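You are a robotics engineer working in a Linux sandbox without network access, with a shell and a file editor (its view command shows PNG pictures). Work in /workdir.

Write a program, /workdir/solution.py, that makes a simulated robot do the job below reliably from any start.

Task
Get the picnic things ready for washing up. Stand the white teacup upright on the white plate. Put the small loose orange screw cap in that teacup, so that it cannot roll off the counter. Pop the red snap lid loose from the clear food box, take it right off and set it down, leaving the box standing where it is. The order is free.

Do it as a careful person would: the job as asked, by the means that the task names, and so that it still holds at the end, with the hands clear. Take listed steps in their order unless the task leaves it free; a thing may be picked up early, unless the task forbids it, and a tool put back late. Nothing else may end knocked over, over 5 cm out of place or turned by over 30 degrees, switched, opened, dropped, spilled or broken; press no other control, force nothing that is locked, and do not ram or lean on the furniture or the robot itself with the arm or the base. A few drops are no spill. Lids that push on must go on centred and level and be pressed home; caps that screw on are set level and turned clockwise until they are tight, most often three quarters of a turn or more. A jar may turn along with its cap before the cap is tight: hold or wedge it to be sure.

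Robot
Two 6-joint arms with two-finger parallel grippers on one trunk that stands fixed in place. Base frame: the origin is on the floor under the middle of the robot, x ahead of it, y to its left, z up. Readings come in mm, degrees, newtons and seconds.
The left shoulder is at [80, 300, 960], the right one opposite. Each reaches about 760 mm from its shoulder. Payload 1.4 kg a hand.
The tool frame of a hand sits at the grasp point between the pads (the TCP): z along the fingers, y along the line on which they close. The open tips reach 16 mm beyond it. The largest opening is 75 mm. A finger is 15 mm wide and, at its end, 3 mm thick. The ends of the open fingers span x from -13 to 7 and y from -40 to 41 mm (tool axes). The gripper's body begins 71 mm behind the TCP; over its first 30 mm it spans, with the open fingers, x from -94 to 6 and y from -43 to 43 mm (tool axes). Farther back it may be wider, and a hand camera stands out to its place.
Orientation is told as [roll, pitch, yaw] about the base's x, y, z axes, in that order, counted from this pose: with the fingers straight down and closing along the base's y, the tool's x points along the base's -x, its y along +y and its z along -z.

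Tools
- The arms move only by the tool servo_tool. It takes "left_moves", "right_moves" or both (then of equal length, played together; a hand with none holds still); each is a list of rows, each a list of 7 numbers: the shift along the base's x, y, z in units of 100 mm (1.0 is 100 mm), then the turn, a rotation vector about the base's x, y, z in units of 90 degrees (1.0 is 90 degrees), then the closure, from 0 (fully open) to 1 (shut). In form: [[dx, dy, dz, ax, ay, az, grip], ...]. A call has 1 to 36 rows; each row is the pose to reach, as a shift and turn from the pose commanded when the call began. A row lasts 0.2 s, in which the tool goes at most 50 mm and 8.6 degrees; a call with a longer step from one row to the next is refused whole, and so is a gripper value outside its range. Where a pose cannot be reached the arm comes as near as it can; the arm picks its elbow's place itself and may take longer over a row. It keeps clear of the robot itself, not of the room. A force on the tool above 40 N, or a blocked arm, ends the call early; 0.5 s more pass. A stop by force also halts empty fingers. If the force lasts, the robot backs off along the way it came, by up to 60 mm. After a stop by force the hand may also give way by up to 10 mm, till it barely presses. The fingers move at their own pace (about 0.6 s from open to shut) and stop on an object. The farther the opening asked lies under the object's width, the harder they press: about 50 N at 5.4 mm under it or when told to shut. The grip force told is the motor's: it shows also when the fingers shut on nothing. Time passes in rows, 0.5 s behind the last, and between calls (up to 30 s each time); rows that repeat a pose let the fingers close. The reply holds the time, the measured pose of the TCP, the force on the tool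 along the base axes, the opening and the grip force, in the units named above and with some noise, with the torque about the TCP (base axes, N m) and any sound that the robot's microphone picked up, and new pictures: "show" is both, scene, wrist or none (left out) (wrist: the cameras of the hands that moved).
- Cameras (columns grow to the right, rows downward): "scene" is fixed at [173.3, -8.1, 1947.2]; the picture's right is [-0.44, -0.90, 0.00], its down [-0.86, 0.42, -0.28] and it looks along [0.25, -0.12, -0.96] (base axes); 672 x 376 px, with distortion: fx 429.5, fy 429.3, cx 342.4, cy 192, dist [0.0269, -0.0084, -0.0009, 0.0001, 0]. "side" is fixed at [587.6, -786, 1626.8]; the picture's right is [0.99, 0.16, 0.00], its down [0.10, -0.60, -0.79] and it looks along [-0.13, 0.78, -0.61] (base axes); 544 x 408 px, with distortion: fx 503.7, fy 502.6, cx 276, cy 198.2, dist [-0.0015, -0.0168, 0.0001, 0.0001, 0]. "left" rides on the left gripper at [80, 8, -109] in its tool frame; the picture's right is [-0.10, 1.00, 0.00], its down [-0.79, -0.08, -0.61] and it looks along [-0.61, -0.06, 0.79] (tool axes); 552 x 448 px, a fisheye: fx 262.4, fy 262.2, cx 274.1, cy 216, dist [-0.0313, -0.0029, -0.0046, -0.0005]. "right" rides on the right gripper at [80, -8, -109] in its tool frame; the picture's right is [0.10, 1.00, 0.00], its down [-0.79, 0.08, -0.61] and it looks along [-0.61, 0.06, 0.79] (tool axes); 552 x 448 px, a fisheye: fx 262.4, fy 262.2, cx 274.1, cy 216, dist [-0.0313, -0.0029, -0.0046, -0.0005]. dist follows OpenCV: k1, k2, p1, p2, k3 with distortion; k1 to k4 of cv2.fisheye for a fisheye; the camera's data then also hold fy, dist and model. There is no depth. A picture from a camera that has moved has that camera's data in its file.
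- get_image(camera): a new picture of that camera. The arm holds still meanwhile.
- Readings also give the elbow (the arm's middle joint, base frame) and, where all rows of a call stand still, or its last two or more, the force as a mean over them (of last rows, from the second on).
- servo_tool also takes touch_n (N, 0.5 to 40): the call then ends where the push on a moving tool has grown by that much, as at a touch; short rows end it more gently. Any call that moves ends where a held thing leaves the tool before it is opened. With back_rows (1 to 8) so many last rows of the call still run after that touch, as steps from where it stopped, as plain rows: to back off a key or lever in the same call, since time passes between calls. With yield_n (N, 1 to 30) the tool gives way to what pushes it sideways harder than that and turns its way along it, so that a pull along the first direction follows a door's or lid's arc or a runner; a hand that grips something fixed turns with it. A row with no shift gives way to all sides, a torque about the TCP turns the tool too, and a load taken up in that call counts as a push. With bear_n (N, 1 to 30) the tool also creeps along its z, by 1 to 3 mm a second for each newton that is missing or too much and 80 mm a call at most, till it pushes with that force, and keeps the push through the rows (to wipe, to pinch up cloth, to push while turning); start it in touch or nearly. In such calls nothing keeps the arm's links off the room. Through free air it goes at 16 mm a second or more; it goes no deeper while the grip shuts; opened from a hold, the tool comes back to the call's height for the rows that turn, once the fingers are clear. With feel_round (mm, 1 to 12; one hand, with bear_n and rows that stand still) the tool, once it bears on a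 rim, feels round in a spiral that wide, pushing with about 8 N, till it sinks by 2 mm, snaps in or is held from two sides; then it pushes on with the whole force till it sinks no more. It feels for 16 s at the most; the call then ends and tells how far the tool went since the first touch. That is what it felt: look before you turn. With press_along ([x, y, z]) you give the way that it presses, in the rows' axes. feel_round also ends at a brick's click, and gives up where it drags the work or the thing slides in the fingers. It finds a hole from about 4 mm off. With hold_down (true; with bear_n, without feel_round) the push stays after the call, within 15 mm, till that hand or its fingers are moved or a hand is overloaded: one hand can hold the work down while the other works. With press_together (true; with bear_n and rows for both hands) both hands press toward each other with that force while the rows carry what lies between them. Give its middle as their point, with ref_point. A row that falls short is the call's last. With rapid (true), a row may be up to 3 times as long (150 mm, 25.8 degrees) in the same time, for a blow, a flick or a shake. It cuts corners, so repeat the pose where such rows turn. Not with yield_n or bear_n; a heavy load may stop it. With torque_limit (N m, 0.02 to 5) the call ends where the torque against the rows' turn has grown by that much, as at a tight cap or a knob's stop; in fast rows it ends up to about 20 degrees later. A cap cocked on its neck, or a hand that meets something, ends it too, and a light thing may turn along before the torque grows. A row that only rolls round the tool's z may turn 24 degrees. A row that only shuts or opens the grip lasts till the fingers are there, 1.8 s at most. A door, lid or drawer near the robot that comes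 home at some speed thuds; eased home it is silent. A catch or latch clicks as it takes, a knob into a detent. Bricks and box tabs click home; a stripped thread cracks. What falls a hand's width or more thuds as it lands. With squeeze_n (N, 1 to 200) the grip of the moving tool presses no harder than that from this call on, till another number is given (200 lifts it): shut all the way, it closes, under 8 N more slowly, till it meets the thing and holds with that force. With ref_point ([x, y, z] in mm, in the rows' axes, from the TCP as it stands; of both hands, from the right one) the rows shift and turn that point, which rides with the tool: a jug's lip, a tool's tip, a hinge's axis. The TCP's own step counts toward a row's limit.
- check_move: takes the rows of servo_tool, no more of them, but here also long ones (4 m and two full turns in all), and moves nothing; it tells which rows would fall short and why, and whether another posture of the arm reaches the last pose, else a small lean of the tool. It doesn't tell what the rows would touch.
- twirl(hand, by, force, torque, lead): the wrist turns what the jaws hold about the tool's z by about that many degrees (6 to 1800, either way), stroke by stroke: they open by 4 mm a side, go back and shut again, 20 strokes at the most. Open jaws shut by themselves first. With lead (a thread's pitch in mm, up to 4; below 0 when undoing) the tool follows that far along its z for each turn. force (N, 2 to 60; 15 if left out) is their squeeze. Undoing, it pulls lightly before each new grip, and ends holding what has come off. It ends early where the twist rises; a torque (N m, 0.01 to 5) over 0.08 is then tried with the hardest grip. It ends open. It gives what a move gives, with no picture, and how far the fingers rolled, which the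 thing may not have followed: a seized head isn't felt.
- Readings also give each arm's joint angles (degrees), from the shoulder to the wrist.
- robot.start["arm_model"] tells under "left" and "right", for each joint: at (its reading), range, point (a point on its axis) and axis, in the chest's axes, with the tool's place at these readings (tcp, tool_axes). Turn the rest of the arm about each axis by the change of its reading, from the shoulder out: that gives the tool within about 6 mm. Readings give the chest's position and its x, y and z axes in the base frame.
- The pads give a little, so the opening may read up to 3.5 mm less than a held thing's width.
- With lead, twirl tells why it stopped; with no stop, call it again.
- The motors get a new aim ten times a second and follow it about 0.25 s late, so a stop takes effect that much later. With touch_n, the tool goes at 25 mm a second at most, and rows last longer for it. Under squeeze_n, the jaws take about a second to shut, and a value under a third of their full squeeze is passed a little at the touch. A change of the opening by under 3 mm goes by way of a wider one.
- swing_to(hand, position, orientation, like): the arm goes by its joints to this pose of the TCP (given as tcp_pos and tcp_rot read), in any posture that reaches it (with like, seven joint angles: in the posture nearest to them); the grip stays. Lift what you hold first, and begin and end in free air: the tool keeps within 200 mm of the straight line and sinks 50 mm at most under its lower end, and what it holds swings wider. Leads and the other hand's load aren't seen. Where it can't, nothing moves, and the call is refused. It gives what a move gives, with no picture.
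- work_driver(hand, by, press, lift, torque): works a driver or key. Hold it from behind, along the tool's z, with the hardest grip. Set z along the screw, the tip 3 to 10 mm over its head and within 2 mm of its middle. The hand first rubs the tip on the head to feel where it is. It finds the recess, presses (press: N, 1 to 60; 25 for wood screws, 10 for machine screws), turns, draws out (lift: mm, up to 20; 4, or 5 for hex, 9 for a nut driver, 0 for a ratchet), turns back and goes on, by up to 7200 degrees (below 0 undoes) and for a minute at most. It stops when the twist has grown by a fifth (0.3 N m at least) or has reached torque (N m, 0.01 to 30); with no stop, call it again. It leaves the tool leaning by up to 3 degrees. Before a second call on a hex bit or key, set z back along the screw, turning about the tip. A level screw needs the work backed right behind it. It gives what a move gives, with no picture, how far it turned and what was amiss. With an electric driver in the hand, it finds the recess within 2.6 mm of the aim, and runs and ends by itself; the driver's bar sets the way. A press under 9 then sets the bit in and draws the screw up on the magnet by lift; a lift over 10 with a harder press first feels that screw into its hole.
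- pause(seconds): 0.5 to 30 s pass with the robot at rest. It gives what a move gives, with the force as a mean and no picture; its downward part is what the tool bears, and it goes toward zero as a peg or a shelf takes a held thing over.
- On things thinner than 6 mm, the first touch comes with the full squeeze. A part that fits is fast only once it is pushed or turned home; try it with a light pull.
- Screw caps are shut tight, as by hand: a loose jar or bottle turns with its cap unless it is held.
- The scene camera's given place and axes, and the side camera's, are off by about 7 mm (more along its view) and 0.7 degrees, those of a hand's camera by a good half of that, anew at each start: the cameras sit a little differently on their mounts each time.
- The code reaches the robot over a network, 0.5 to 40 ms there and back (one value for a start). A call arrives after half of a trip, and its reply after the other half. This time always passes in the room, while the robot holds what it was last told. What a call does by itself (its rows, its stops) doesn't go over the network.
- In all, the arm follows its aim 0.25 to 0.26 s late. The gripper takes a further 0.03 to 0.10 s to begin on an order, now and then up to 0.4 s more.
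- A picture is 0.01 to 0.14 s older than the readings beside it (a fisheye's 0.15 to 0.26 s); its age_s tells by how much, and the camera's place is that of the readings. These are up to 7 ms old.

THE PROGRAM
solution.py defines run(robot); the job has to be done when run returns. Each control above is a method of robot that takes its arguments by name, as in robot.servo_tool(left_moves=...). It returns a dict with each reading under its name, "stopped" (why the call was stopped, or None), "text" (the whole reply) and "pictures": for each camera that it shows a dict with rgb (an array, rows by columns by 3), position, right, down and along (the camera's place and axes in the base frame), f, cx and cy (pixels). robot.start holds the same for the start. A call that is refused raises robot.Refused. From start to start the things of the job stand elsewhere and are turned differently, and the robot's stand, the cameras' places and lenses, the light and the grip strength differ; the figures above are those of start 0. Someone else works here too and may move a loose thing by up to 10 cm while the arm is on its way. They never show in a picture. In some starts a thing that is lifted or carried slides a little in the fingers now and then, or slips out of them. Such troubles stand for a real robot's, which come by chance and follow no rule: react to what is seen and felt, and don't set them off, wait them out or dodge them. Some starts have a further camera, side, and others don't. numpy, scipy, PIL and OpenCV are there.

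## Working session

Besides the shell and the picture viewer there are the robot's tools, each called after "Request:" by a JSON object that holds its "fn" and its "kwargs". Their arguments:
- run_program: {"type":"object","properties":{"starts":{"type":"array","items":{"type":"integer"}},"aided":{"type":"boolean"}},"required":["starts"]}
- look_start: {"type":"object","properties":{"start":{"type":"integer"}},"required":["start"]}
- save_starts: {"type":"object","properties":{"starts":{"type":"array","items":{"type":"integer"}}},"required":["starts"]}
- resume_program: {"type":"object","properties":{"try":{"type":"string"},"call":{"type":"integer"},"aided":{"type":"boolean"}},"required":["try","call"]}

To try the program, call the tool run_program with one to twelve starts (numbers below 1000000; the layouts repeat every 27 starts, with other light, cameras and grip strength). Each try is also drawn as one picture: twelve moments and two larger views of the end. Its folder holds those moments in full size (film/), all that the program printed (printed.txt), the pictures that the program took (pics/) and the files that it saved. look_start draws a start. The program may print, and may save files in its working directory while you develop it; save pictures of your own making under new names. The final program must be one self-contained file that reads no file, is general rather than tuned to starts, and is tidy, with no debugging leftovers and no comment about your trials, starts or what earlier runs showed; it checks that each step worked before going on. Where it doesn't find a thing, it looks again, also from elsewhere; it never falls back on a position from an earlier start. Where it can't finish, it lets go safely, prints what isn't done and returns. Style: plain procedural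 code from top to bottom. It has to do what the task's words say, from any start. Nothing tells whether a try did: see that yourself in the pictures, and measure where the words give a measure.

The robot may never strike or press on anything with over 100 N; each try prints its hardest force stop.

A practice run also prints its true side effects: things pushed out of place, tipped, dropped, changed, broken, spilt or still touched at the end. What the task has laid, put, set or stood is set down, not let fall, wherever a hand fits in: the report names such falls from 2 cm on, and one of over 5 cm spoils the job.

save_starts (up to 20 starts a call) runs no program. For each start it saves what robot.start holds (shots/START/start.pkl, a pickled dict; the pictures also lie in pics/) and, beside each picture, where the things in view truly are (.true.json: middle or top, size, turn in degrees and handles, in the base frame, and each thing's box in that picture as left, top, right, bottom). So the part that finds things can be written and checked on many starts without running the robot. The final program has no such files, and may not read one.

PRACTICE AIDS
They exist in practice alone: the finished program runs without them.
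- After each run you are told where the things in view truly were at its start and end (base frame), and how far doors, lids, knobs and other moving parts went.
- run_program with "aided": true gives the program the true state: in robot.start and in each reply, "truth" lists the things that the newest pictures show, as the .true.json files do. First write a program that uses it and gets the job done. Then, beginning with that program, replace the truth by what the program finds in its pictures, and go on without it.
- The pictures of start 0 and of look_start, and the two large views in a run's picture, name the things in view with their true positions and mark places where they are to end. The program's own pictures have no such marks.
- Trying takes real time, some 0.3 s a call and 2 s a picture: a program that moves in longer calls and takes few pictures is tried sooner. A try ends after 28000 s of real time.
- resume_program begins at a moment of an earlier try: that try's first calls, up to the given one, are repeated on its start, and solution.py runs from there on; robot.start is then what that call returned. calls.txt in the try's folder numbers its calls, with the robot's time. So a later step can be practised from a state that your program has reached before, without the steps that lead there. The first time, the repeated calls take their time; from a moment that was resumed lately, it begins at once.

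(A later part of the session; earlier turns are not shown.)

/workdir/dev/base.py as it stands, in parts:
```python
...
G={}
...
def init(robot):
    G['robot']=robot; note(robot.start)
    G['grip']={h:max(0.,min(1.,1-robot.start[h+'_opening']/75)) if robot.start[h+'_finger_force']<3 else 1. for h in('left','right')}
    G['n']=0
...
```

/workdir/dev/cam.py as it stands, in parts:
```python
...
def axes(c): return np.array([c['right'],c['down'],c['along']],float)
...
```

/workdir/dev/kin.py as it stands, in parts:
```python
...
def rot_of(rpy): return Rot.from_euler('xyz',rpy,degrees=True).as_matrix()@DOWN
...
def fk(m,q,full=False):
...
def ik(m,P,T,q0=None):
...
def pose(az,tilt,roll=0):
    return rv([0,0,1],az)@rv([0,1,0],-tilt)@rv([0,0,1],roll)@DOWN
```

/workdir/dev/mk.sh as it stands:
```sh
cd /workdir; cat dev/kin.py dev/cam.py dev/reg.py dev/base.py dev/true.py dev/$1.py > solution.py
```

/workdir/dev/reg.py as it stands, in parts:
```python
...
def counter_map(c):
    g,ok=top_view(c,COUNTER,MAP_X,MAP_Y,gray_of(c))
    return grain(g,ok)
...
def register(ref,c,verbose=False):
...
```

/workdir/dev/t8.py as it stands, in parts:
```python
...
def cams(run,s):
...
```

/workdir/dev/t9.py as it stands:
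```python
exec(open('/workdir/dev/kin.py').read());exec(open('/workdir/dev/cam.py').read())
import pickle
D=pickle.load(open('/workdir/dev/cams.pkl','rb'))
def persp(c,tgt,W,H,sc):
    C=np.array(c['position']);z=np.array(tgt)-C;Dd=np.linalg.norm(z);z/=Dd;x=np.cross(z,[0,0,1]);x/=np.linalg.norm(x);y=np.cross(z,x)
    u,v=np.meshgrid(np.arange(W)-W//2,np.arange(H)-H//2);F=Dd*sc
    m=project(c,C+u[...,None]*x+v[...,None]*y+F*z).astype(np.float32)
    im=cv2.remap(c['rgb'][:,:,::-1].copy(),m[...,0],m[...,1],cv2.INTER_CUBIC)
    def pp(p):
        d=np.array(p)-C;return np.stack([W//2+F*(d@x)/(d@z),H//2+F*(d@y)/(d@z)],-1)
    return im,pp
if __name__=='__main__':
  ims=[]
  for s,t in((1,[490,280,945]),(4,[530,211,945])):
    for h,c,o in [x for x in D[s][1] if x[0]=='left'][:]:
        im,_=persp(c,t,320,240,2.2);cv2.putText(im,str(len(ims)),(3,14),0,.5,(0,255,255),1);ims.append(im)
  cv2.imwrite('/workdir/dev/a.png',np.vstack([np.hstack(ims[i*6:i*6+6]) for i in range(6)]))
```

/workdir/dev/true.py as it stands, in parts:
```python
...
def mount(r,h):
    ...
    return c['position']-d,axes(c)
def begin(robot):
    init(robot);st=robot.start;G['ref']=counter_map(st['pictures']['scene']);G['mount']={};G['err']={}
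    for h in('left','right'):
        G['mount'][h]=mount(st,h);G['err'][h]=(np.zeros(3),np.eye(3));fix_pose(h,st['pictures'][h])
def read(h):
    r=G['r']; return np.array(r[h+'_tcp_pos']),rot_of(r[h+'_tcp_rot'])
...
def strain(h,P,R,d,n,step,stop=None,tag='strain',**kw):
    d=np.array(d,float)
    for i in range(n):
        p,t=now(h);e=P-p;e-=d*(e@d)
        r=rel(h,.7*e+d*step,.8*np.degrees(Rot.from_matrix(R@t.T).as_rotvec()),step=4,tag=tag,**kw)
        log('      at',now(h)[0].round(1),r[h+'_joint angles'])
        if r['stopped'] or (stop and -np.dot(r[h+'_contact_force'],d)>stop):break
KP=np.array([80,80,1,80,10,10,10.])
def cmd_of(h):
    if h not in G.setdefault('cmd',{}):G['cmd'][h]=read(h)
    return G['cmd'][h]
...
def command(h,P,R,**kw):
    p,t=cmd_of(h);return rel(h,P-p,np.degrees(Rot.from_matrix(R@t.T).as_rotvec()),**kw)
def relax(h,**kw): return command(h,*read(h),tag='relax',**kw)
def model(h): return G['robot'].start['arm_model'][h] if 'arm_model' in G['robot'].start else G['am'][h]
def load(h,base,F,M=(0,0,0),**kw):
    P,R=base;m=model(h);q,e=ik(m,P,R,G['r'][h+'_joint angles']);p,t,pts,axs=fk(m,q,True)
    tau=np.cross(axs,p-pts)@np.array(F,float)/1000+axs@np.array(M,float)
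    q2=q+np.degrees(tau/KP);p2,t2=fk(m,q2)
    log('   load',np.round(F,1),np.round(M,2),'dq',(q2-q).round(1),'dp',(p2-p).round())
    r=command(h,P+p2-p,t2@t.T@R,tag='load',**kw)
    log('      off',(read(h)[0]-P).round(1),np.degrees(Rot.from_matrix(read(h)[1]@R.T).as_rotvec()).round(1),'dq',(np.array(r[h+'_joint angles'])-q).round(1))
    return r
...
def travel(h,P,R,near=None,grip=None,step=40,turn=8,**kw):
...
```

```bash
cd /workdir; python3 - <<'E'
import json,pickle,glob
import numpy as np
for s in range(40):
    d=pickle.load(open(f'shots/{s}/start.pkl','rb'))
    T={}
    for f in glob.glob(f'shots/{s}/pics/*.true.json'):
        for t in json.load(open(f))['things']: T[t['name']]=t
    def g(n):
        t=T.get(n)
        return f"{n[-4:]} {int(t['centre'][0])},{int(t['centre'][1])} y{t['yaw']:.0f}" if t else n+' none'
    print(s,'S' if 'side' in d['pictures'] else '-',g('teacup'),'|',g('side plate'),'|',g('orange bottle cap'),'|',g('lid'),'|',np.round(d['left_tcp_pos']).astype(int),np.round(d['right_tcp_pos']).astype(int))
E
```

```text
0 S acup 444,112 y-178 | late 620,-10 y-90 |  cap 481,-83 y51 | lid 580,-250 y-90 | [ 306  301 1032] [ 242 -464 1034]
1 S acup 494,277 y148 | late 620,-10 y-90 |  cap 471,-185 y104 | lid 580,-250 y-90 | [ 306  301 1033] [ 238 -461 1033]
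2 S acup 500,328 y72 | late 620,90 y-90 |  cap 479,-137 y24 | lid none | [ 247  486 1032] [ 238 -461 1034]
3 S acup 607,277 y9 | late 540,109 y91 |  cap 496,-64 y-62 | lid 580,-200 y-90 | [ 306  303 1033] [ 238 -461 1034]
4 S acup 522,211 y-142 | late 558,15 y-82 |  cap 464,-189 y20 | lid 580,-250 y-90 | [ 306  302 1033] [ 238 -461 1034]
5 S acup 578,220 y-60 | late 629,-100 y94 |  cap 499,-262 y114 | lid 580,-300 y-90 | [ 311  300 1033] [ 238 -461 1034]
6 S acup 476,152 y160 | late 639,-99 y179 |  cap 497,-252 y-13 | lid 580,-300 y-90 | [ 305  302 1033] [ 237 -463 1034]
7 S acup 520,261 y80 | late 497,22 y67 |  cap 458,-195 y-107 | lid 580,-250 y-90 | [ 306  302 1033] [ 238 -461 1034]
8 S acup 558,203 y-124 | late 640,-42 y173 |  cap 455,-73 y-125 | lid 580,-250 y-90 | [ 304  303 1033] [ 237 -462 1034]
9 S acup 517,234 y60 | late 620,-10 y-90 |  cap 491,-219 y-141 | lid 580,-250 y-90 | [ 306  302 1031] [ 238 -462 1034]
10 S acup 535,225 y12 | late 620,-10 y-90 |  cap 483,-238 y53 | lid 580,-250 y-90 | [ 309  301 1033] [ 236 -460 1035]
11 S acup 561,267 y-157 | late 620,90 y-90 |  cap 469,-92 y110 | lid none | [ 306  299 1034] [ 236 -462 1034]
12 S acup 526,207 y51 | late 614,-55 y-90 |  cap 481,-97 y-9 | lid 580,-250 y-90 | [ 306  302 1032] [ 243 -468 1034]
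13 S acup 511,342 y141 | late 620,90 y-90 |  cap 447,-127 y-9 | lid none | [ 244  489 1032] [ 237 -463 1034]
14 S acup 524,295 y-22 | late 551,77 y91 |  cap 466,-118 y89 | lid 580,-200 y-90 | [ 305  298 1033] [ 238 -461 1034]
15 S acup 483,258 y-30 | late 620,40 y-90 |  cap 481,2 y142 | lid 580,-200 y-90 | [ 306  299 1033] [ 237 -464 1035]
16 S acup 464,68 y-178 | late 620,-110 y-90 |  cap 467,-342 y17 | lid 580,-350 y-90 | [ 306  300 1033] [ 239 -462 1034]
17 S acup 490,219 y107 | late 648,-44 y84 |  cap 496,-9 y143 | lid 580,-250 y-90 | [ 306  300 1033] [ 237 -462 1034]
18 S acup 598,205 y-32 | late 620,-10 y-90 |  cap 453,-63 y89 | lid 580,-250 y-90 | [ 306  300 1033] [ 238 -461 1034]
19 S acup 528,245 y-118 | late 640,-56 y180 |  cap 454,-73 y60 | lid 580,-250 y-90 | [ 306  303 1032] [ 236 -463 1034]
20 S acup 491,318 y85 | late 620,40 y-90 |  cap 451,-77 y-147 | lid 580,-200 y-90 | [ 252  481 1033] [ 237 -463 1034]
21 S acup 554,327 y-65 | late 500,103 y25 |  cap 450,-188 y-118 | lid 580,-200 y-90 | [ 306  300 1032] [ 238 -461 1034]
22 S acup 579,277 y-97 | late 527,58 y164 |  cap 573,-132 y-1 | lid 580,-250 y-90 | [ 306  300 1033] [ 236 -463 1035]
23 S acup 593,173 y-94 | late 620,-10 y-90 |  cap 467,-77 y37 | lid 580,-250 y-90 | [ 307  302 1033] [ 237 -462 1034]
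24 S acup 603,247 y-171 | late 553,36 y90 |  cap 442,-154 y-151 | lid 580,-250 y-90 | [ 305  298 1033] [ 238 -462 1034]
25 S acup 505,270 y148 | late 522,0 y-74 |  cap 504,-176 y-68 | lid 580,-250 y-90 | [ 306  297 1033] [ 238 -462 1034]
26 S acup 534,281 y75 | late 620,90 y-90 |  cap 476,-158 y-92 | lid none | [ 306  302 1033] [ 241 -463 1035]
27 S acup 444,112 y-178 | late 620,-10 y-90 |  cap 481,-83 y51 | lid 580,-250 y-90 | [ 306  297 1032] [ 242 -464 1034]
28 S acup 494,277 y148 | late 620,-10 y-90 |  cap 471,-185 y104 | lid 580,-250 y-90 | [ 306  299 1033] [ 238 -460 1034]
29 S acup 500,328 y72 | late 620,90 y-90 |  cap 479,-137 y24 | lid none | [ 246  487 1033] [ 237 -463 1034]
30 S acup 607,277 y9 | late 540,109 y91 |  cap 496,-64 y-62 | lid 580,-200 y-90 | [ 306  298 1033] [ 236 -463 1035]
31 S acup 522,211 y-142 | late 558,15 y-82 |  cap 464,-189 y20 | lid 580,-250 y-90 | [ 307  299 1033] [ 237 -462 1034]
32 S acup 578,220 y-60 | late 629,-100 y94 |  cap 499,-262 y114 | lid 580,-300 y-90 | [ 311  300 1033] [ 236 -463 1034]
33 S acup 476,152 y160 | late 639,-99 y179 |  cap 497,-252 y-13 | lid 580,-300 y-90 | [ 305  300 1033] [ 238 -461 1034]
34 S acup 520,261 y80 | late 497,22 y67 |  cap 458,-195 y-107 | lid 580,-250 y-90 | [ 306  301 1034] [ 236 -462 1034]
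35 S acup 558,203 y-124 | late 640,-42 y173 |  cap 455,-73 y-125 | lid 580,-250 y-90 | [ 303  302 1032] [ 237 -462 1034]
36 S acup 517,234 y60 | late 620,-10 y-90 |  cap 491,-219 y-141 | lid 580,-250 y-90 | [ 306  300 1032] [ 237 -463 1034]
37 S acup 535,225 y12 | late 620,-10 y-90 |  cap 483,-238 y53 | lid 580,-250 y-90 | [ 309  299 1033] [ 236 -459 1035]
38 S acup 561,267 y-157 | late 620,90 y-90 |  cap 469,-92 y110 | lid none | [ 306  300 1033] [ 236 -463 1034]
39 S acup 526,207 y51 | late 614,-55 y-90 |  cap 481,-97 y-9 | lid 580,-250 y-90 | [ 306  300 1032] [ 244 -466 1034]
```

```bash
cd /workdir; python3 dev/t9.py; python3 - <<'E'
import pickle
D=pickle.load(open('/workdir/dev/cams.pkl','rb'))
for s in D:
    print(s,type(D[s]),len(D[s]),[type(x) for x in D[s]], len(D[s][1]), D[s][1][0][0], list(D[s][1][0][1].keys()), D[s][1][0][2])
E
cat dev/t6.py | head -60; grep -h "" runs/021_start0/log.txt | head -12 | cut -c1-400
```

```text
0 <class 'tuple'> 2 [<class 'dict'>, <class 'list'>] 9 left ['position', 'right', 'down', 'along', 'f', 'cx', 'cy', 'fy', 'dist', 'model', 'age_s', 'rgb'] 74.9
1 <class 'tuple'> 2 [<class 'dict'>, <class 'list'>] 36 left ['position', 'right', 'down', 'along', 'f', 'cx', 'cy', 'fy', 'dist', 'model', 'age_s', 'rgb'] 74.8
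4 <class 'tuple'> 2 [<class 'dict'>, <class 'list'>] 36 left ['position', 'right', 'down', 'along', 'f', 'cx', 'cy', 'fy', 'dist', 'model', 'age_s', 'rgb'] 74.7
12 <class 'tuple'> 2 [<class 'dict'>, <class 'list'>] 36 left ['position', 'right', 'down', 'along', 'f', 'cx', 'cy', 'fy', 'dist', 'model', 'age_s', 'rgb'] 74.9
exec(open('/workdir/dev/kin.py').read());exec(open('/workdir/dev/cam.py').read())
import pickle,glob,time
from scipy.optimize import minimize
from scipy.ndimage import map_coordinates
OUT=np.array([[7.5,23.2,-62],[7.5,21.5,-54],[7.5,6.5,-17],[7.5,3.8,0],[7.5,2.0,13.5],[6,0,14.5],[-2,0,13],[-12,0,3],[-27,0,-14],[-42,0,-35]],float)
def toolcam(r,h):
    c=r['pictures'][h];P,T=np.array(r[h+'_tcp_pos']),rot_of(r[h+'_tcp_rot']);A=axes(c)@T
    return {**c,'position':(c['position']-P)@T,'right':A[0],'down':A[1],'along':A[2]}
def outline(V,op):
    pts=[];tan=[]
    for s in(1,-1):
        W=(V+[0,op/2,0])*[1,s,1]
        for a,b in zip(W[:-1],W[1:]):
            u=(np.arange(8)+.5)[:,None]/8
            pts.append(a+u*(b-a));tan.append(np.tile((b-a)*.01*s,(8,1)))
    return np.vstack(pts),np.vstack(tan)
def score(c,img,V,op,d):
    P,Tn=outline(V,op);a=project(c,P+d);t=project(c,P+d+Tn)-a;L=np.linalg.norm(t,axis=1,keepdims=True);n=t[:,::-1]*[1,-1]/L
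    s=np.stack([a+n*.8,a-n*.8]).astype(np.float32)
    v=np.stack([map_coordinates(img[...,k],[s[...,1],s[...,0]],order=1) for k in range(3)],-1)
    g=(v[0]-v[1]).reshape(-1,8,3).mean(1);w=np.sqrt(L.reshape(-1,8).mean(1))
    return (np.sqrt(np.linalg.norm(g,axis=1)+.02)*w).sum()
def prep(c):
    l=np.log(cv2.GaussianBlur(c['rgb'].astype(np.float32),(0,0),.6)+20);m=l.mean(2,keepdims=True);return (l-m)*3+m
def fit(c,img,V,op,d0=None):
    if d0 is None:
        ax=axes(c);g=np.arange(-9,9.1,1.)
        cand=[u*ax[0]+v*ax[1]+w*ax[2] for u in g for v in g for w in(-6,-3,0,3,6)]
        sc=[score(c,img,V,op,d) for d in cand];d0=cand[int(np.argmax(sc))]
    f=minimize(lambda d:-score(c,img,V,op,d),d0,method='Nelder-Mead',options=dict(initial_simplex=d0+np.vstack([np.zeros(3),np.eye(3)]),xatol=.03,fatol=1e-4))
    return f.x,-f.fun
if __name__=='__main__':
  D=[]
  for s in range(40):
    st=pickle.load(open(f'/workdir/shots/{s}/start.pkl','rb'))
    for h in('left','right'):
        c=toolcam(st,h);img=prep(c);D.append([c,img,st[h+'_opening'],fit(c,img,OUT,st[h+'_opening'])[0]])
  V=OUT.copy()
  for it in range(4):
    m=np.mean([d[3] for d in D],0);print('mean',m.round(2),'sd',np.std([d[3] for d in D],0).round(2),np.mean([d[3] for d in D[::2]],0).round(2))
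    for i in range(len(V)):
        for k in ((1,) if i<4 else (1,2) if i==4 else (2,) if i<7 else (0,)):
            best=[]
            for e in(-1.2,-.6,-.25,0,.25,.6,1.2):
                W=V.copy();W[i,k]+=e;best.append((sum(score(d[0],d[1],W,d[2],d[3]) for d in D),e))
            V[i,k]+=max(best)[1]
    V[:,[0,2]]+=m[[0,2]]
    for d in D:d[3]=fit(d[0],d[1],V,d[2],d[3]-m*[1,0,1])[0]
    print(V.round(1).tolist())
  for d in D:d[3]=fit(d[0],d[1],V,d[2])[0]
  print(np.array([d[3] for d in D]).round(1).reshape(-1,6))
  np.save('/workdir/dev/V.npy',V)
   look right 32 true [ 510.8 -234.2  975.3] [ 80.   -0.2 -90.5] moved [-1.1 -3.  -0.5]
   look right 31 true [ 510.6 -233.8  975.4] [ 80.1  -0.5 -90.6] moved [-0.2  0.4  0.1]
go           t=48.7 r p=[499.3, -246.5, 1000.8] r=[84.5, 1.1, -91.2] F=[-3.4, -0.4, 1.0] T=[-0.05, -0.05, -0.04] o=37.7 f=0.1 stop=None
      at [ 525.  -237.1  975.4] want [ 527.1 -237.   977.3]
   look right 27 true [ 525.3 -236.6  975. ] [ 79.8   0.6 -90.3] moved [ 0.3  0.5 -0.4]
go           t=50.0 r p=[503.5, -246.8, 1003.5] r=[84.4, 1.2, -90.8] F=[-3.8, 0.6, 1.1] T=[-0.02, -0.08, -0.06] o=37.7 f=0.1 stop=None
go           t=50.8 r p=[504.1, -245.9, 1002.9] r=[84.4, 0.8, -90.5] F=[-3.1, 0.0, 1.5] T=[0.04, -0.03, 0.01] o=37.7 f=0.1 stop=None
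go           t=51.5 r p=[504.6, -247.6, 1002.2] r=[84.4, 0.5, -90.9] F=[-1.9, 0.1, 4.0] T=[0.04, 0.08, 0.02] o=37.7 f=0.1 stop=None
      at [ 530.6 -237.7  976.4] want [ 530.1 -237.   977.3]
   look right 25 true [ 530.1 -236.8  977.1] [ 80.3  -0.3 -89.7] moved [-0.5  1.   0.7]
shut         t=55.5 r p=[505.2, -247.4, 1002.0] r=[84.5, 0.4, -90.9] F=[-0.3, 0.9, 0.5] T=[-0.02, -0.08, -0.03] o=16.6 f=10.6 stop=None
rel          t=56.4 r p=[504.8, -247.4, 1003.1] r=[84.1, 0.4, -90.9] F=[0.6, 0.1, -3.4] T=[0.0, -0.07, 0.0] o=16.6 f=10.9 stop=None
```

View /workdir/dev/a.png

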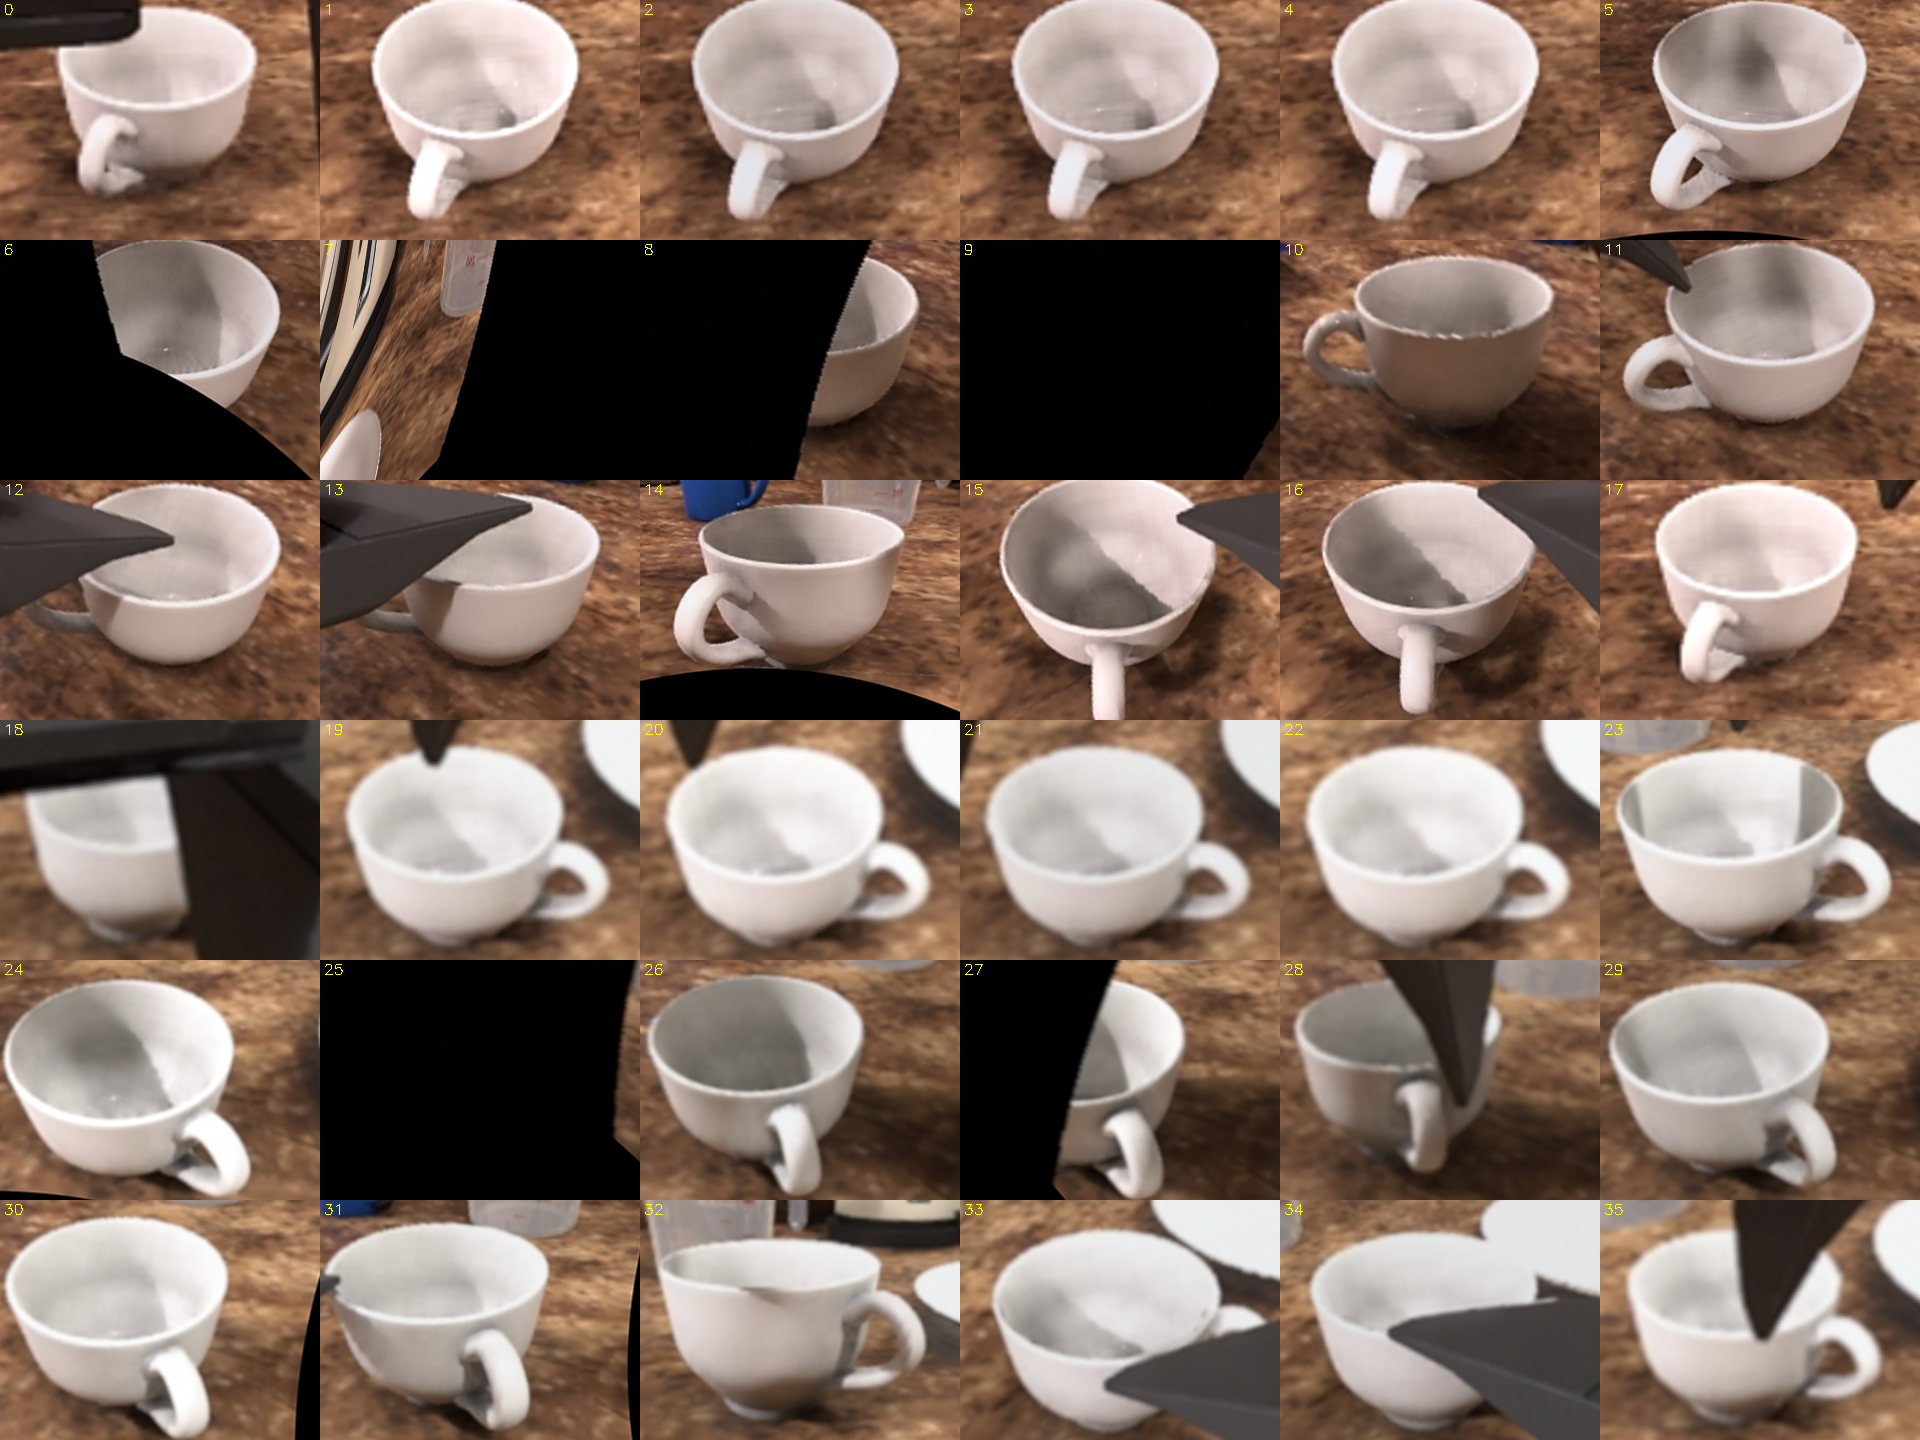

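```bash
cd /workdir; cat dev/t7.py dev/t8.py; cat dev/e5.py; for r in runs/*; do echo $r $(ls $r | grep -c '^pic_') $(ls $r | grep -c '^cam_'); done; du -sh runs; df -h . | tail -1
```

```text
__name__='x';exec(open('/workdir/dev/t6.py').read())
V=np.load('/workdir/dev/V.npy');ims=[]
for s,h in((2,'right'),(27,'right'),(28,'left'),(37,'left'),(22,'right'),(10,'left')):
    st=pickle.load(open(f'/workdir/shots/{s}/start.pkl','rb'));c=toolcam(st,h);d,sc=fit(c,prep(c),V,75);print(s,h,d.round(1),sc)
    im=c['rgb'][160:340,80:470,::-1];im=(255*(im/255)**.6).astype(np.uint8);im=cv2.resize(im,None,fx=2.3,fy=2.3,interpolation=cv2.INTER_CUBIC)
    for p in (project(c,outline(V,75)[0]+d)-[80,160]+.5)*2.3-.5: cv2.circle(im,tuple(p.round().astype(int)),1,(0,255,0),-1)
    ims.append(im)
cv2.imwrite('/workdir/dev/a.png',np.vstack([np.hstack(ims[i*2:i*2+2]) for i in range(3)]))
for s in (1,4):
  for h in('left','right'):
    o=[]
    for f in sorted(glob.glob(f'/workdir/runs/006_start{s}/pic_*_{h}_*.pkl'))[:9]:
        r=pickle.load(open(f,'rb'));c=toolcam(r,h)
        if r[h+'_opening']>10:
            d,sc=fit(c,prep(c),V,r[h+'_opening']);o.append((c['position']-d).round(1).tolist()+[round(sc)])
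    print(s,h,o)
exec(open('/workdir/dev/kin.py').read());exec(open('/workdir/dev/cam.py').read());exec(open('/workdir/dev/reg.py').read())
import pickle,glob,time,json
def cams(run,s):
  st=pickle.load(open(f'/workdir/shots/{s}/start.pkl','rb'));ref=counter_map(st['pictures']['scene']);L=[]
  for h in('left','right'):
    d=np.zeros(6)
    for f in [None]+sorted(glob.glob(f'/workdir/runs/{run}_start{s}/pic_*_{h}_*.pkl')):
        r=st if f is None else pickle.load(open(f,'rb'));c=r['pictures'][h]
        c2,n=register(ref,moved(c,d))
        if n>20:
            d=np.r_[Rot.from_matrix(axes(c2).T@axes(c)).as_rotvec(),c2['position']-c['position']]
            L.append((h,c2,r[h+'_opening']))
  return st['pictures']['scene'],L
pickle.dump({s:cams(r,s) for r,s in(('005',0),('006',1),('006',4),('006',12))},open('/workdir/dev/cams.pkl','wb'))
def run(robot):
    begin(robot);h='right'
    L=find_lid(robot.start['pictures']['scene'])
    go(h,[330,-330,1070],pose(0,20),fix=0)
    go(h,[430,L[1],1060],pose(0,40),fix=0);L=find_lid(look(h),L)
    az=74;R=pose(az,40,180);a=np.array([np.cos(np.radians(az)),np.sin(np.radians(az)),0]);c=np.array([a[1],-a[0],0]);O=np.array([L[0],L[1],0])
    go(h,[480,L[1]-100,1040],pose(25,40,100),fix=0)
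    go(h,O-130*a+12*c+[0,0,1000],R,fix=0);L=find_lid(look(h),L)
    go(h,O-110*a+12*c+[0,0,945],R);L=find_lid(look(h),L);O=np.array([L[0],L[1],0])
    go(h,O-90*a+12*c+[0,0,931],R,fix=3);look(h)
    go(h,O-75*a+12*c+[0,0,931],R,fix=2,step=5);look(h)
    go(h,O-58*a+12*c+[0,0,931],R,fix=2,step=5);look(h);tl();pic('side')
    rel(h,[0,0,0],grip=1,hold=5,tag='shut');look(h);tl();pic('side')
    base=read(h)
    for N in (3,6,9,12):
        F=np.array([0,0,-N]);load(h,base,F,np.cross([0,.115,0],F),step=5,turn=2);look(h);tl()
    pic('side')
runs/003_start16 0 0
runs/004_start0 1 0
runs/005_start0 13 0
runs/006_start1 34 0
runs/006_start12 34 0
runs/006_start4 34 0
runs/007_start0 11 10
runs/008_start0 16 15
runs/009_start0 14 11
runs/010_start0 15 11
runs/011_start3 11 9
runs/012_start2 12 10
runs/013_start0 5 5
runs/014_start0 41 41
runs/015_start2 14 13
runs/016_start3 38 38
runs/017_start3 33 33
runs/018_start0 28 28
runs/019_start0 11 11
runs/020_start0 8 7
runs/021_start0 6 5
694M	runs
/dev/vda        252G  2.4G   79G   3% /
```

```bash
cd /workdir; cat > dev/t13.py <<'E'
for f in('kin','cam','reg'):exec(open(f'/workdir/dev/{f}.py').read())
import pickle,glob,time,json
src=open('/workdir/dev/true.py').read();exec(src[:src.index('def begin')])
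out={}
for run,s in(('005',0),('006',1),('006',4),('006',12),('012',2),('016',3)):
  st=pickle.load(open(f'/workdir/shots/{s}/start.pkl','rb'));ref=counter_map(st['pictures']['scene'])
  for h in('left','right'):
    m,A=mount(st,h);dp,dR=np.zeros(3),np.eye(3);L=[]
    for f in [None]+sorted(glob.glob(f'/workdir/runs/{run}_start{s}/pic_*_{h}_*.pkl')):
        r=st if f is None else pickle.load(open(f,'rb'));c=r['pictures'][h]
        p0,t0=np.array(r[h+'_tcp_pos']),rot_of(r[h+'_tcp_rot']);p,t=p0+dp,dR@t0;B=A@t.T
        t1=time.time();c2,n=register(ref,{**c,'position':p+t@m,'right':B[0],'down':B[1],'along':B[2]})
        if n>20:
            T=Rot.from_matrix(axes(c2).T@np.linalg.inv(A.T)).as_matrix();P=c2['position']-T@m;dp,dR=P-p0,T@t0.T
            L.append(dict(q=r[h+'_joint angles'],p0=p0,t0=t0,P=P,T=T,n=n,m=m,F=r[h+'_contact_force'],f=f))
    out[s,h]=(st['arm_model'][h],L);print(s,h,len(L),round(time.time()-t1,2))
pickle.dump(out,open('/workdir/dev/poses.pkl','wb'))
E
python3 dev/t13.py
```

```text
0 left 1 0.47
0 right 8 0.44
1 left 18 0.56
1 right 18 0.65
4 left 18 0.53
4 right 18 0.79
12 left 18 0.56
12 right 17 0.62
2 left 1 0.57
2 right 10 0.85
3 left 1 0.6
3 right 39 0.94
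```

```bash
cd /workdir; cat > dev/t14.py <<'E'
for f in('kin','cam','reg'):exec(open(f'/workdir/dev/{f}.py').read())
import pickle
np.set_printoptions(suppress=True,linewidth=200)
D=pickle.load(open('/workdir/dev/poses.pkl','rb'))
J=[0,1,3,4,5,6]
def feats(m,e):
    p,t,pts,axs=fk(m,e['q'],True)
    tau=np.zeros(7)
    for mass,x,last in((1.2,(pts[1]+pts[3])/2,1),(1.3,(pts[3]+pts[4])/2,3),(.5,pts[5],4),(.4,pts[6],5),(.75,p+t@np.array([-10,0,-100]),6)):
        tau[:last+1]+=(np.cross(x-pts,[0,0,-9.81*mass])*axs).sum(1)[:last+1]/1000
    C=e['p0']+e['t0']@e['m'];Ct=e['P']+e['T']@e['m']
    y=np.r_[Ct-C,150*Rot.from_matrix(e['T']@e['t0'].T).as_rotvec()]
    Jm=np.vstack([np.cross(axs,C-pts).T,150*axs.T])[:,J]*np.pi/180
    return y,Jm,tau[J],C,e['t0']
for key in D:
    m,L=D[key]
    if len(L)<15 or key[0]==3:continue
    F=[feats(m,e) for e in L if e['n']>30]
    for name in('off','off+map+mount','+flex','+play'):
        A=[];Y=[];
        for y,Jm,tau,C,t in F:
            cols=[Jm];pr=[2.5]*6
            if name!='off':
                cols+=[np.eye(6)[:,:2],np.r_[C-[550,0,914],0,0,0][:,None]*.01,np.vstack([t,0*t]),np.vstack([0*t,t*150*np.pi/180])];pr+=[8,8,1.5,1,1,1,.4,.4,.4]
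            if name in('+flex','+play'):cols+=[(Jm*tau)[:,1:5]];pr+=[.3,.3,1,1]
            if name=='+play':cols+=[(Jm*np.tanh(tau/.1))[:,3:6]];pr+=[1,1,1]
            A.append(np.hstack(cols));Y.append(y)
        A=np.vstack(A);Y=np.concatenate(Y);x=np.linalg.solve(A.T@A+np.diag(1/np.array(pr)**2),A.T@Y)
        r=(Y-A@x).reshape(-1,6)
        print(key,len(F),f'{name:14s}','raw',Y.reshape(-1,6).std(0).round(1) if name=='off' else '','res',r.std(0).round(1),x.round(2) if name in('+flex','+play') else '')
E
python3 dev/t14.py
```

```text
(1, 'left') 18 off            raw [1.3 1.5 1.8 0.8 0.8 0.7] res [1.9 1.9 3.1 0.8 0.7 0.7] 
(1, 'left') 18 off+map+mount  raw  res [0.6 1.  1.1 0.8 0.6 0.7] 
(1, 'left') 18 +flex          raw  res [0.5 1.  0.9 0.8 0.6 0.7] [ -0.86  -0.16  -1.16  -0.82   0.08   0.35 -10.67   4.39  -0.39   0.26  -0.06   0.95   0.06  -0.14   0.02   0.05   0.12   0.36   0.52]
(1, 'left') 18 +play          raw  res [0.5 1.  0.9 0.7 0.6 0.7] [ -0.87  -0.17  -1.13  -0.92   0.08   0.35 -10.77   4.32  -0.38   0.4   -0.05   0.87   0.05  -0.06   0.02   0.05   0.11   0.4    0.02   0.02   0.25   0.17]
(1, 'right') 18 off            raw [2.7 2.  3.4 1.3 0.6 1. ] res [1.4 1.9 2.  1.1 0.8 1. ] 
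(1, 'right') 18 off+map+mount  raw  res [0.7 1.  1.  0.8 0.6 0.9] 
(1, 'right') 18 +flex          raw  res [0.7 0.9 0.8 0.9 0.4 0.9] [ 0.62 -0.13  0.41 -2.53 -0.14  0.59 -8.95  4.38 -0.96 -0.55  0.14  0.16  0.14  0.39 -0.02  0.01 -0.09  0.57  0.91]
(1, 'right') 18 +play          raw  res [0.6 0.9 0.7 0.9 0.5 0.8] [ 0.56 -0.06  0.29 -2.85 -0.16  0.56 -9.13  4.78 -0.94 -0.42  0.16 -0.02  0.13  0.44 -0.03  0.01 -0.08  0.43  0.12  0.44  0.27  0.21]
(4, 'left') 18 off            raw [3.6 3.2 3.9 2.3 1.8 1.9] res [1.6 1.9 1.2 1.1 1.2 1.6] 
(4, 'left') 18 off+map+mount  raw  res [1.3 1.8 1.2 1.1 1.1 1.6] 
(4, 'left') 18 +flex          raw  res [1.2 1.8 1.2 1.1 1.  1.6] [-0.5  -0.01 -1.27  2.73  1.58  0.19 -1.89  2.82 -0.79  0.79  0.02  0.16 -0.15 -0.05  0.02  0.04  0.14  0.54  0.4 ]
(4, 'left') 18 +play          raw  res [1.2 1.8 1.2 1.  1.  1.6] [-0.49 -0.06 -1.18  2.75  1.59  0.2  -1.96  2.94 -0.82  0.92  0.04  0.17 -0.15  0.02  0.01  0.05  0.11  0.68  0.21 -0.17  0.13  0.18]
(4, 'right') 17 off            raw [3.3 2.2 4.2 1.9 2.1 2.1] res [1.6 2.2 2.8 1.5 1.3 1.6] 
(4, 'right') 17 off+map+mount  raw  res [1.  1.7 1.3 1.5 1.  1.6] 
(4, 'right') 17 +flex          raw  res [1.  1.7 1.2 1.5 0.7 1.6] [  0.5   -0.71   0.73  -2.46  -1.89   0.67 -10.34  -0.58  -0.96  -0.32   0.36   1.44   0.18  -0.14  -0.11   0.04  -0.06   0.6    0.76]
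(4, 'right') 17 +play          raw  res [0.9 1.7 1.3 1.4 0.8 1.6] [  0.49  -0.72   0.76  -2.59  -1.88   0.67 -10.5   -0.51  -0.96  -0.09   0.34   1.36   0.18  -0.04  -0.11   0.05  -0.09   0.65   0.11   0.07   0.29   0.37]
(12, 'left') 18 off            raw [2.6 2.2 2.  2.4 1.  0.9] res [1.1 1.3 1.6 0.6 0.9 0.7] 
(12, 'left') 18 off+map+mount  raw  res [0.8 1.  0.7 0.7 0.7 0.8] 
(12, 'left') 18 +flex          raw  res [0.7 1.  0.7 0.7 0.6 0.8] [-0.2   0.06 -1.1  -0.68  1.32  1.94 -6.39  0.14 -0.37  0.12 -0.22  0.75 -0.07 -0.11  0.03  0.02  0.08  0.36  0.18]
(12, 'left') 18 +play          raw  res [0.7 1.  0.7 0.6 0.6 0.7] [-0.2   0.05 -1.03 -0.69  1.32  1.95 -6.49  0.19 -0.39  0.28 -0.21  0.76 -0.07 -0.05  0.03  0.03  0.06  0.46 -0.04 -0.08  0.12  0.26]
(12, 'right') 17 off            raw [5.8 3.7 5.7 3.8 1.2 1.4] res [1.3 4.1 5.5 1.2 1.  0.7] 
(12, 'right') 17 off+map+mount  raw  res [1.  0.9 1.1 0.9 0.8 0.8] 
(12, 'right') 17 +flex          raw  res [0.9 0.9 1.  0.9 0.7 0.8] [ 0.29  0.7  -1.86  4.89  0.33  2.52 18.91 -3.19 -1.29  0.97 -0.07  1.86 -0.13 -0.26  0.07  0.    0.25  0.14  0.6 ]
(12, 'right') 17 +play          raw  res [0.9 0.9 0.9 0.9 0.7 0.7] [ 0.28  0.67 -1.79  4.1   0.33  2.52 18.72 -3.16 -1.29  1.2  -0.09  1.81 -0.13 -0.15  0.07  0.01  0.23  0.25 -0.03  0.66  0.32  0.36]
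```

```bash
cd /workdir; cat > dev/e14.py <<'E'
def run(robot):
    init(robot);G['err']={h:(np.zeros(3),np.eye(3)) for h in('left','right')};out=[];rng=np.random.default_rng(1)
    for h,y in(('left',230),('right',-230)):
        cmd_of(h)
        for P,R in(([450,y,1080],pose(0,35)),([600,y*.5,1090],pose(-np.sign(y)*18,60))):
            travel(h,P,R);m=model(h)
            for k in range(24):
                qc,_=ik(m,*cmd_of(h),G['r'][h+'_joint angles'])
                if k%6==0:base=ik(m,np.array(P,float),R,qc)[0];d=rng.normal(size=7);d=np.sign(d)*[.5,.5,0,.5,1,1,1];q=base+3*d
                else:q=qc-d*.8
                p,t=fk(m,q);r=command(h,p,t,turn=5)
                out.append((h,k,ik(m,*cmd_of(h),q)[0],ik(m,*read(h),q)[0],np.array(r[h+'_joint angles']),d))
        travel(h,[300,y*1.5,1060],pose(0,0))
    pickle.dump(out,open('lag.pkl','wb'))
E
sh dev/mk.sh e14
```

```text
(no output)
```

Request:
{"fn": "run_program", "kwargs": {"starts": [1,4]}}

```text
start 1: the program crashed; ended at 40 s after 50 calls; force stops 0; side effects: none; picture: runs/022_start1/film.png
truly, at the start (base frame, mm): teacup middle [494.0, 277.0, 945.0], turned 148.0 degrees; side plate middle [620.0, -10.0, 924.0], turned -90.0 degrees; orange bottle cap middle [471.0, -185.0, 922.0], turned 104.0 degrees; food box middle [580.0, -250.0, 944.0], turned -90.0 degrees; blue snack bag middle [482.0, 606.0, 940.0], turned 166.0 degrees; lid middle [580.0, -250.0, 973.0], turned -90.0 degrees; towel drawer middle [629.0, 399.0, 783.0], slid to -0.0 (shut 0.0, open 450.0)
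truly, at the end (base frame, mm): teacup middle [494.0, 277.0, 945.0], turned 148.0 degrees; side plate middle [620.0, -10.0, 924.0], turned -90.0 degrees; orange bottle cap middle [471.0, -185.0, 922.0], turned 104.0 degrees; food box middle [580.0, -250.0, 944.0], turned -90.0 degrees; measuring jug middle [770.0, 200.0, 986.0], turned -70.0 degrees; kettle switch middle [783.0, -88.0, 952.0], turned to 0.0 degrees (shut 0.0, open 14.0); kettle lid middle [881.0, -35.0, 1129.0], turned to -0.0 degrees (shut 0.0, open 82.0); mug middle [750.0, 370.0, 961.0], turned -120.0 degrees; kettle middle [880.0, -63.0, 1028.0], turned -90.0 degrees; kettle base middle [880.0, -32.0, 925.0], turned -90.0 degrees; lid middle [950.0, 170.0, 1048.0], turned -90.0 degrees; jar of ground coffee middle [950.0, 170.0, 983.0], turned -90.0 degrees; lid middle [580.0, -250.0, 973.0], turned -90.0 degrees; towel drawer middle [629.0, 399.0, 783.0], slid to -0.0 (shut 0.0, open 450.0); kettle base cord middle [1014.0, 54.0, 982.0]; kettle base plug middle [1038.0, 60.0, 1130.0], turned -90.0 degrees
truly, parts that move: towel drawer slides from 0 (shut) to 450 (open) mm: -0 at the start, -0 to -0 on the way, -0 at the end; kettle switch turns from 0 (shut) to 14 (open) degrees: 0 at the start, 0 to 0 on the way, 0 at the end; kettle lid turns from 0 (shut) to 82 (open) degrees: -0 at the start, -0 to -0 on the way, -0 at the end
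Traceback (most recent call last):
  File "solution.py", line 320, in run
    travel(h,[300,y*1.5,1060],pose(0,0))
    ~~~~~~^^^^^^^^^^^^^^^^^^^^^^^^^^^^^^
  File "solution.py", line 289, in travel
    p,t=fk(m,q0+s*(q1-q0));path.append((p+ep*(1-s),Rot.from_rotvec(er*(1-s)).as_matrix()@t))
                   ~~^~~
TypeError: unsupported operand type(s) for -: 'NoneType' and 'float'

start 4: the program crashed; ended at 40 s after 50 calls; force stops 0; side effects: none; picture: runs/022_start4/film.png
truly, at the start (base frame, mm): teacup middle [522.0, 211.0, 945.0], turned -142.0 degrees; side plate middle [558.0, 15.0, 924.0], turned -82.0 degrees; orange bottle cap middle [464.0, -189.0, 922.0], turned 20.0 degrees; food box middle [580.0, -250.0, 944.0], turned -90.0 degrees; blue snack bag middle [482.0, 606.0, 940.0], turned 166.0 degrees; lid middle [580.0, -250.0, 973.0], turned -90.0 degrees; towel drawer middle [629.0, 399.0, 783.0], slid to -0.0 (shut 0.0, open 450.0)
truly, at the end (base frame, mm): teacup middle [522.0, 211.0, 945.0], turned -142.0 degrees; side plate middle [558.0, 15.0, 924.0], turned -82.0 degrees; orange bottle cap middle [464.0, -189.0, 922.0], turned 20.0 degrees; food box middle [580.0, -250.0, 944.0], turned -90.0 degrees; measuring jug middle [770.0, 200.0, 986.0], turned -70.0 degrees; kettle switch middle [783.0, -88.0, 952.0], turned to 0.0 degrees (shut 0.0, open 14.0); kettle lid middle [881.0, -35.0, 1129.0], turned to -0.0 degrees (shut 0.0, open 82.0); mug middle [750.0, 370.0, 961.0], turned -120.0 degrees; kettle middle [880.0, -63.0, 1028.0], turned -90.0 degrees; kettle base middle [880.0, -32.0, 925.0], turned -90.0 degrees; lid middle [950.0, 170.0, 1048.0], turned -90.0 degrees; jar of ground coffee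 middle [950.0, 170.0, 983.0], turned -90.0 degrees; lid middle [580.0, -250.0, 973.0], turned -90.0 degrees; towel drawer middle [629.0, 399.0, 783.0], slid to -0.0 (shut 0.0, open 450.0); kettle base cord middle [1014.0, 54.0, 982.0]; kettle base plug middle [1038.0, 60.0, 1130.0], turned -90.0 degrees
truly, parts that move: towel drawer slides from 0 (shut) to 450 (open) mm: -0 at the start, -0 to -0 on the way, -0 at the end; kettle switch turns from 0 (shut) to 14 (open) degrees: 0 at the start, 0 to 0 on the way, 0 at the end; kettle lid turns from 0 (shut) to 82 (open) degrees: -0 at the start, -0 to -0 on the way, -0 at the end
Traceback (most recent call last):
  File "solution.py", line 320, in run
    travel(h,[300,y*1.5,1060],pose(0,0))
    ~~~~~~^^^^^^^^^^^^^^^^^^^^^^^^^^^^^^
  File "solution.py", line 289, in travel
    p,t=fk(m,q0+s*(q1-q0));path.append((p+ep*(1-s),Rot.from_rotvec(er*(1-s)).as_matrix()@t))
                   ~~^~~
TypeError: unsupported operand type(s) for -: 'NoneType' and 'float'
```

```bash
cd /workdir; sed -i 's/travel(h,\[300,y\*1.5,1060\],pose(0,0))/travel(h,[350,y*1.5,1060],pose(0,20))/' dev/e14.py; sh dev/mk.sh e14
```

```text
(no output)
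```

Request:
{"fn": "run_program", "kwargs": {"starts": [1,4], "aided": true}}

```text
start 1: the program ran to its end; ended at 86 s after 102 calls; force stops 0; side effects: none; picture: runs/023_start1/film.png
truly, at the start (base frame, mm): teacup middle [494.0, 277.0, 945.0], turned 148.0 degrees; side plate middle [620.0, -10.0, 924.0], turned -90.0 degrees; orange bottle cap middle [471.0, -185.0, 922.0], turned 104.0 degrees; food box middle [580.0, -250.0, 944.0], turned -90.0 degrees; blue snack bag middle [482.0, 606.0, 940.0], turned 166.0 degrees; lid middle [580.0, -250.0, 973.0], turned -90.0 degrees; towel drawer middle [629.0, 399.0, 783.0], slid to -0.0 (shut 0.0, open 450.0)
truly, at the end (base frame, mm): teacup middle [494.0, 277.0, 945.0], turned 148.0 degrees; side plate middle [620.0, -10.0, 924.0], turned -90.0 degrees; orange bottle cap middle [471.0, -185.0, 922.0], turned 104.0 degrees; food box middle [580.0, -250.0, 944.0], turned -90.0 degrees; lid middle [580.0, -250.0, 973.0], turned -90.0 degrees; blue snack bag middle [482.0, 606.0, 940.0], turned 166.0 degrees; kitchen scale tare button middle [694.0, -375.0, 933.0], slid to -0.0 (shut 0.0, open 2.0); towel drawer middle [629.0, 399.0, 783.0], slid to -0.0 (shut 0.0, open 450.0); slice of bread middle [719.0, -520.0, 933.0]; mug middle [750.0, 370.0, 961.0], turned -120.0 degrees; bread board middle [720.0, -520.0, 920.0], turned -90.0 degrees; kitchen scale middle [780.0, -320.0, 923.0], turned -90.0 degrees
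truly, parts that move: towel drawer slides from 0 (shut) to 450 (open) mm: -0 at the start, -0 to -0 on the way, -0 at the end; kettle switch turns from 0 (shut) to 14 (open) degrees: 0 at the start, 0 to 0 on the way, 0 at the end; kettle lid turns from 0 (shut) to 82 (open) degrees: -0 at the start, -0 to -0 on the way, -0 at the end; kitchen scale tare button slides from 0 (shut) to 2 (open) mm: -0 at the start, -0 to -0 on the way, -0 at the end

start 4: the program ran to its end; ended at 86 s after 102 calls; force stops 0; side effects: none; picture: runs/023_start4/film.png
truly, at the start (base frame, mm): teacup middle [522.0, 211.0, 945.0], turned -142.0 degrees; side plate middle [558.0, 15.0, 924.0], turned -82.0 degrees; orange bottle cap middle [464.0, -189.0, 922.0], turned 20.0 degrees; food box middle [580.0, -250.0, 944.0], turned -90.0 degrees; blue snack bag middle [482.0, 606.0, 940.0], turned 166.0 degrees; lid middle [580.0, -250.0, 973.0], turned -90.0 degrees; towel drawer middle [629.0, 399.0, 783.0], slid to -0.0 (shut 0.0, open 450.0)
truly, at the end (base frame, mm): teacup middle [522.0, 211.0, 945.0], turned -142.0 degrees; side plate middle [558.0, 15.0, 924.0], turned -82.0 degrees; orange bottle cap middle [464.0, -189.0, 922.0], turned 20.0 degrees; food box middle [580.0, -250.0, 944.0], turned -90.0 degrees; lid middle [580.0, -250.0, 973.0], turned -90.0 degrees; blue snack bag middle [482.0, 606.0, 940.0], turned 166.0 degrees; kitchen scale tare button middle [694.0, -375.0, 933.0], slid to -0.0 (shut 0.0, open 2.0); towel drawer middle [629.0, 399.0, 783.0], slid to -0.0 (shut 0.0, open 450.0); slice of bread middle [719.0, -520.0, 933.0]; mug middle [750.0, 370.0, 961.0], turned -120.0 degrees; bread board middle [720.0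, -520.0, 920.0], turned -90.0 degrees; kitchen scale middle [780.0, -320.0, 923.0], turned -90.0 degrees
truly, parts that move: towel drawer slides from 0 (shut) to 450 (open) mm: -0 at the start, -0 to -0 on the way, -0 at the end; kettle switch turns from 0 (shut) to 14 (open) degrees: 0 at the start, 0 to 0 on the way, 0 at the end; kettle lid turns from 0 (shut) to 82 (open) degrees: -0 at the start, -0 to -0 on the way, -0 at the end; kitchen scale tare button slides from 0 (shut) to 2 (open) mm: -0 at the start, -0 to -0 on the way, -0 at the end
```

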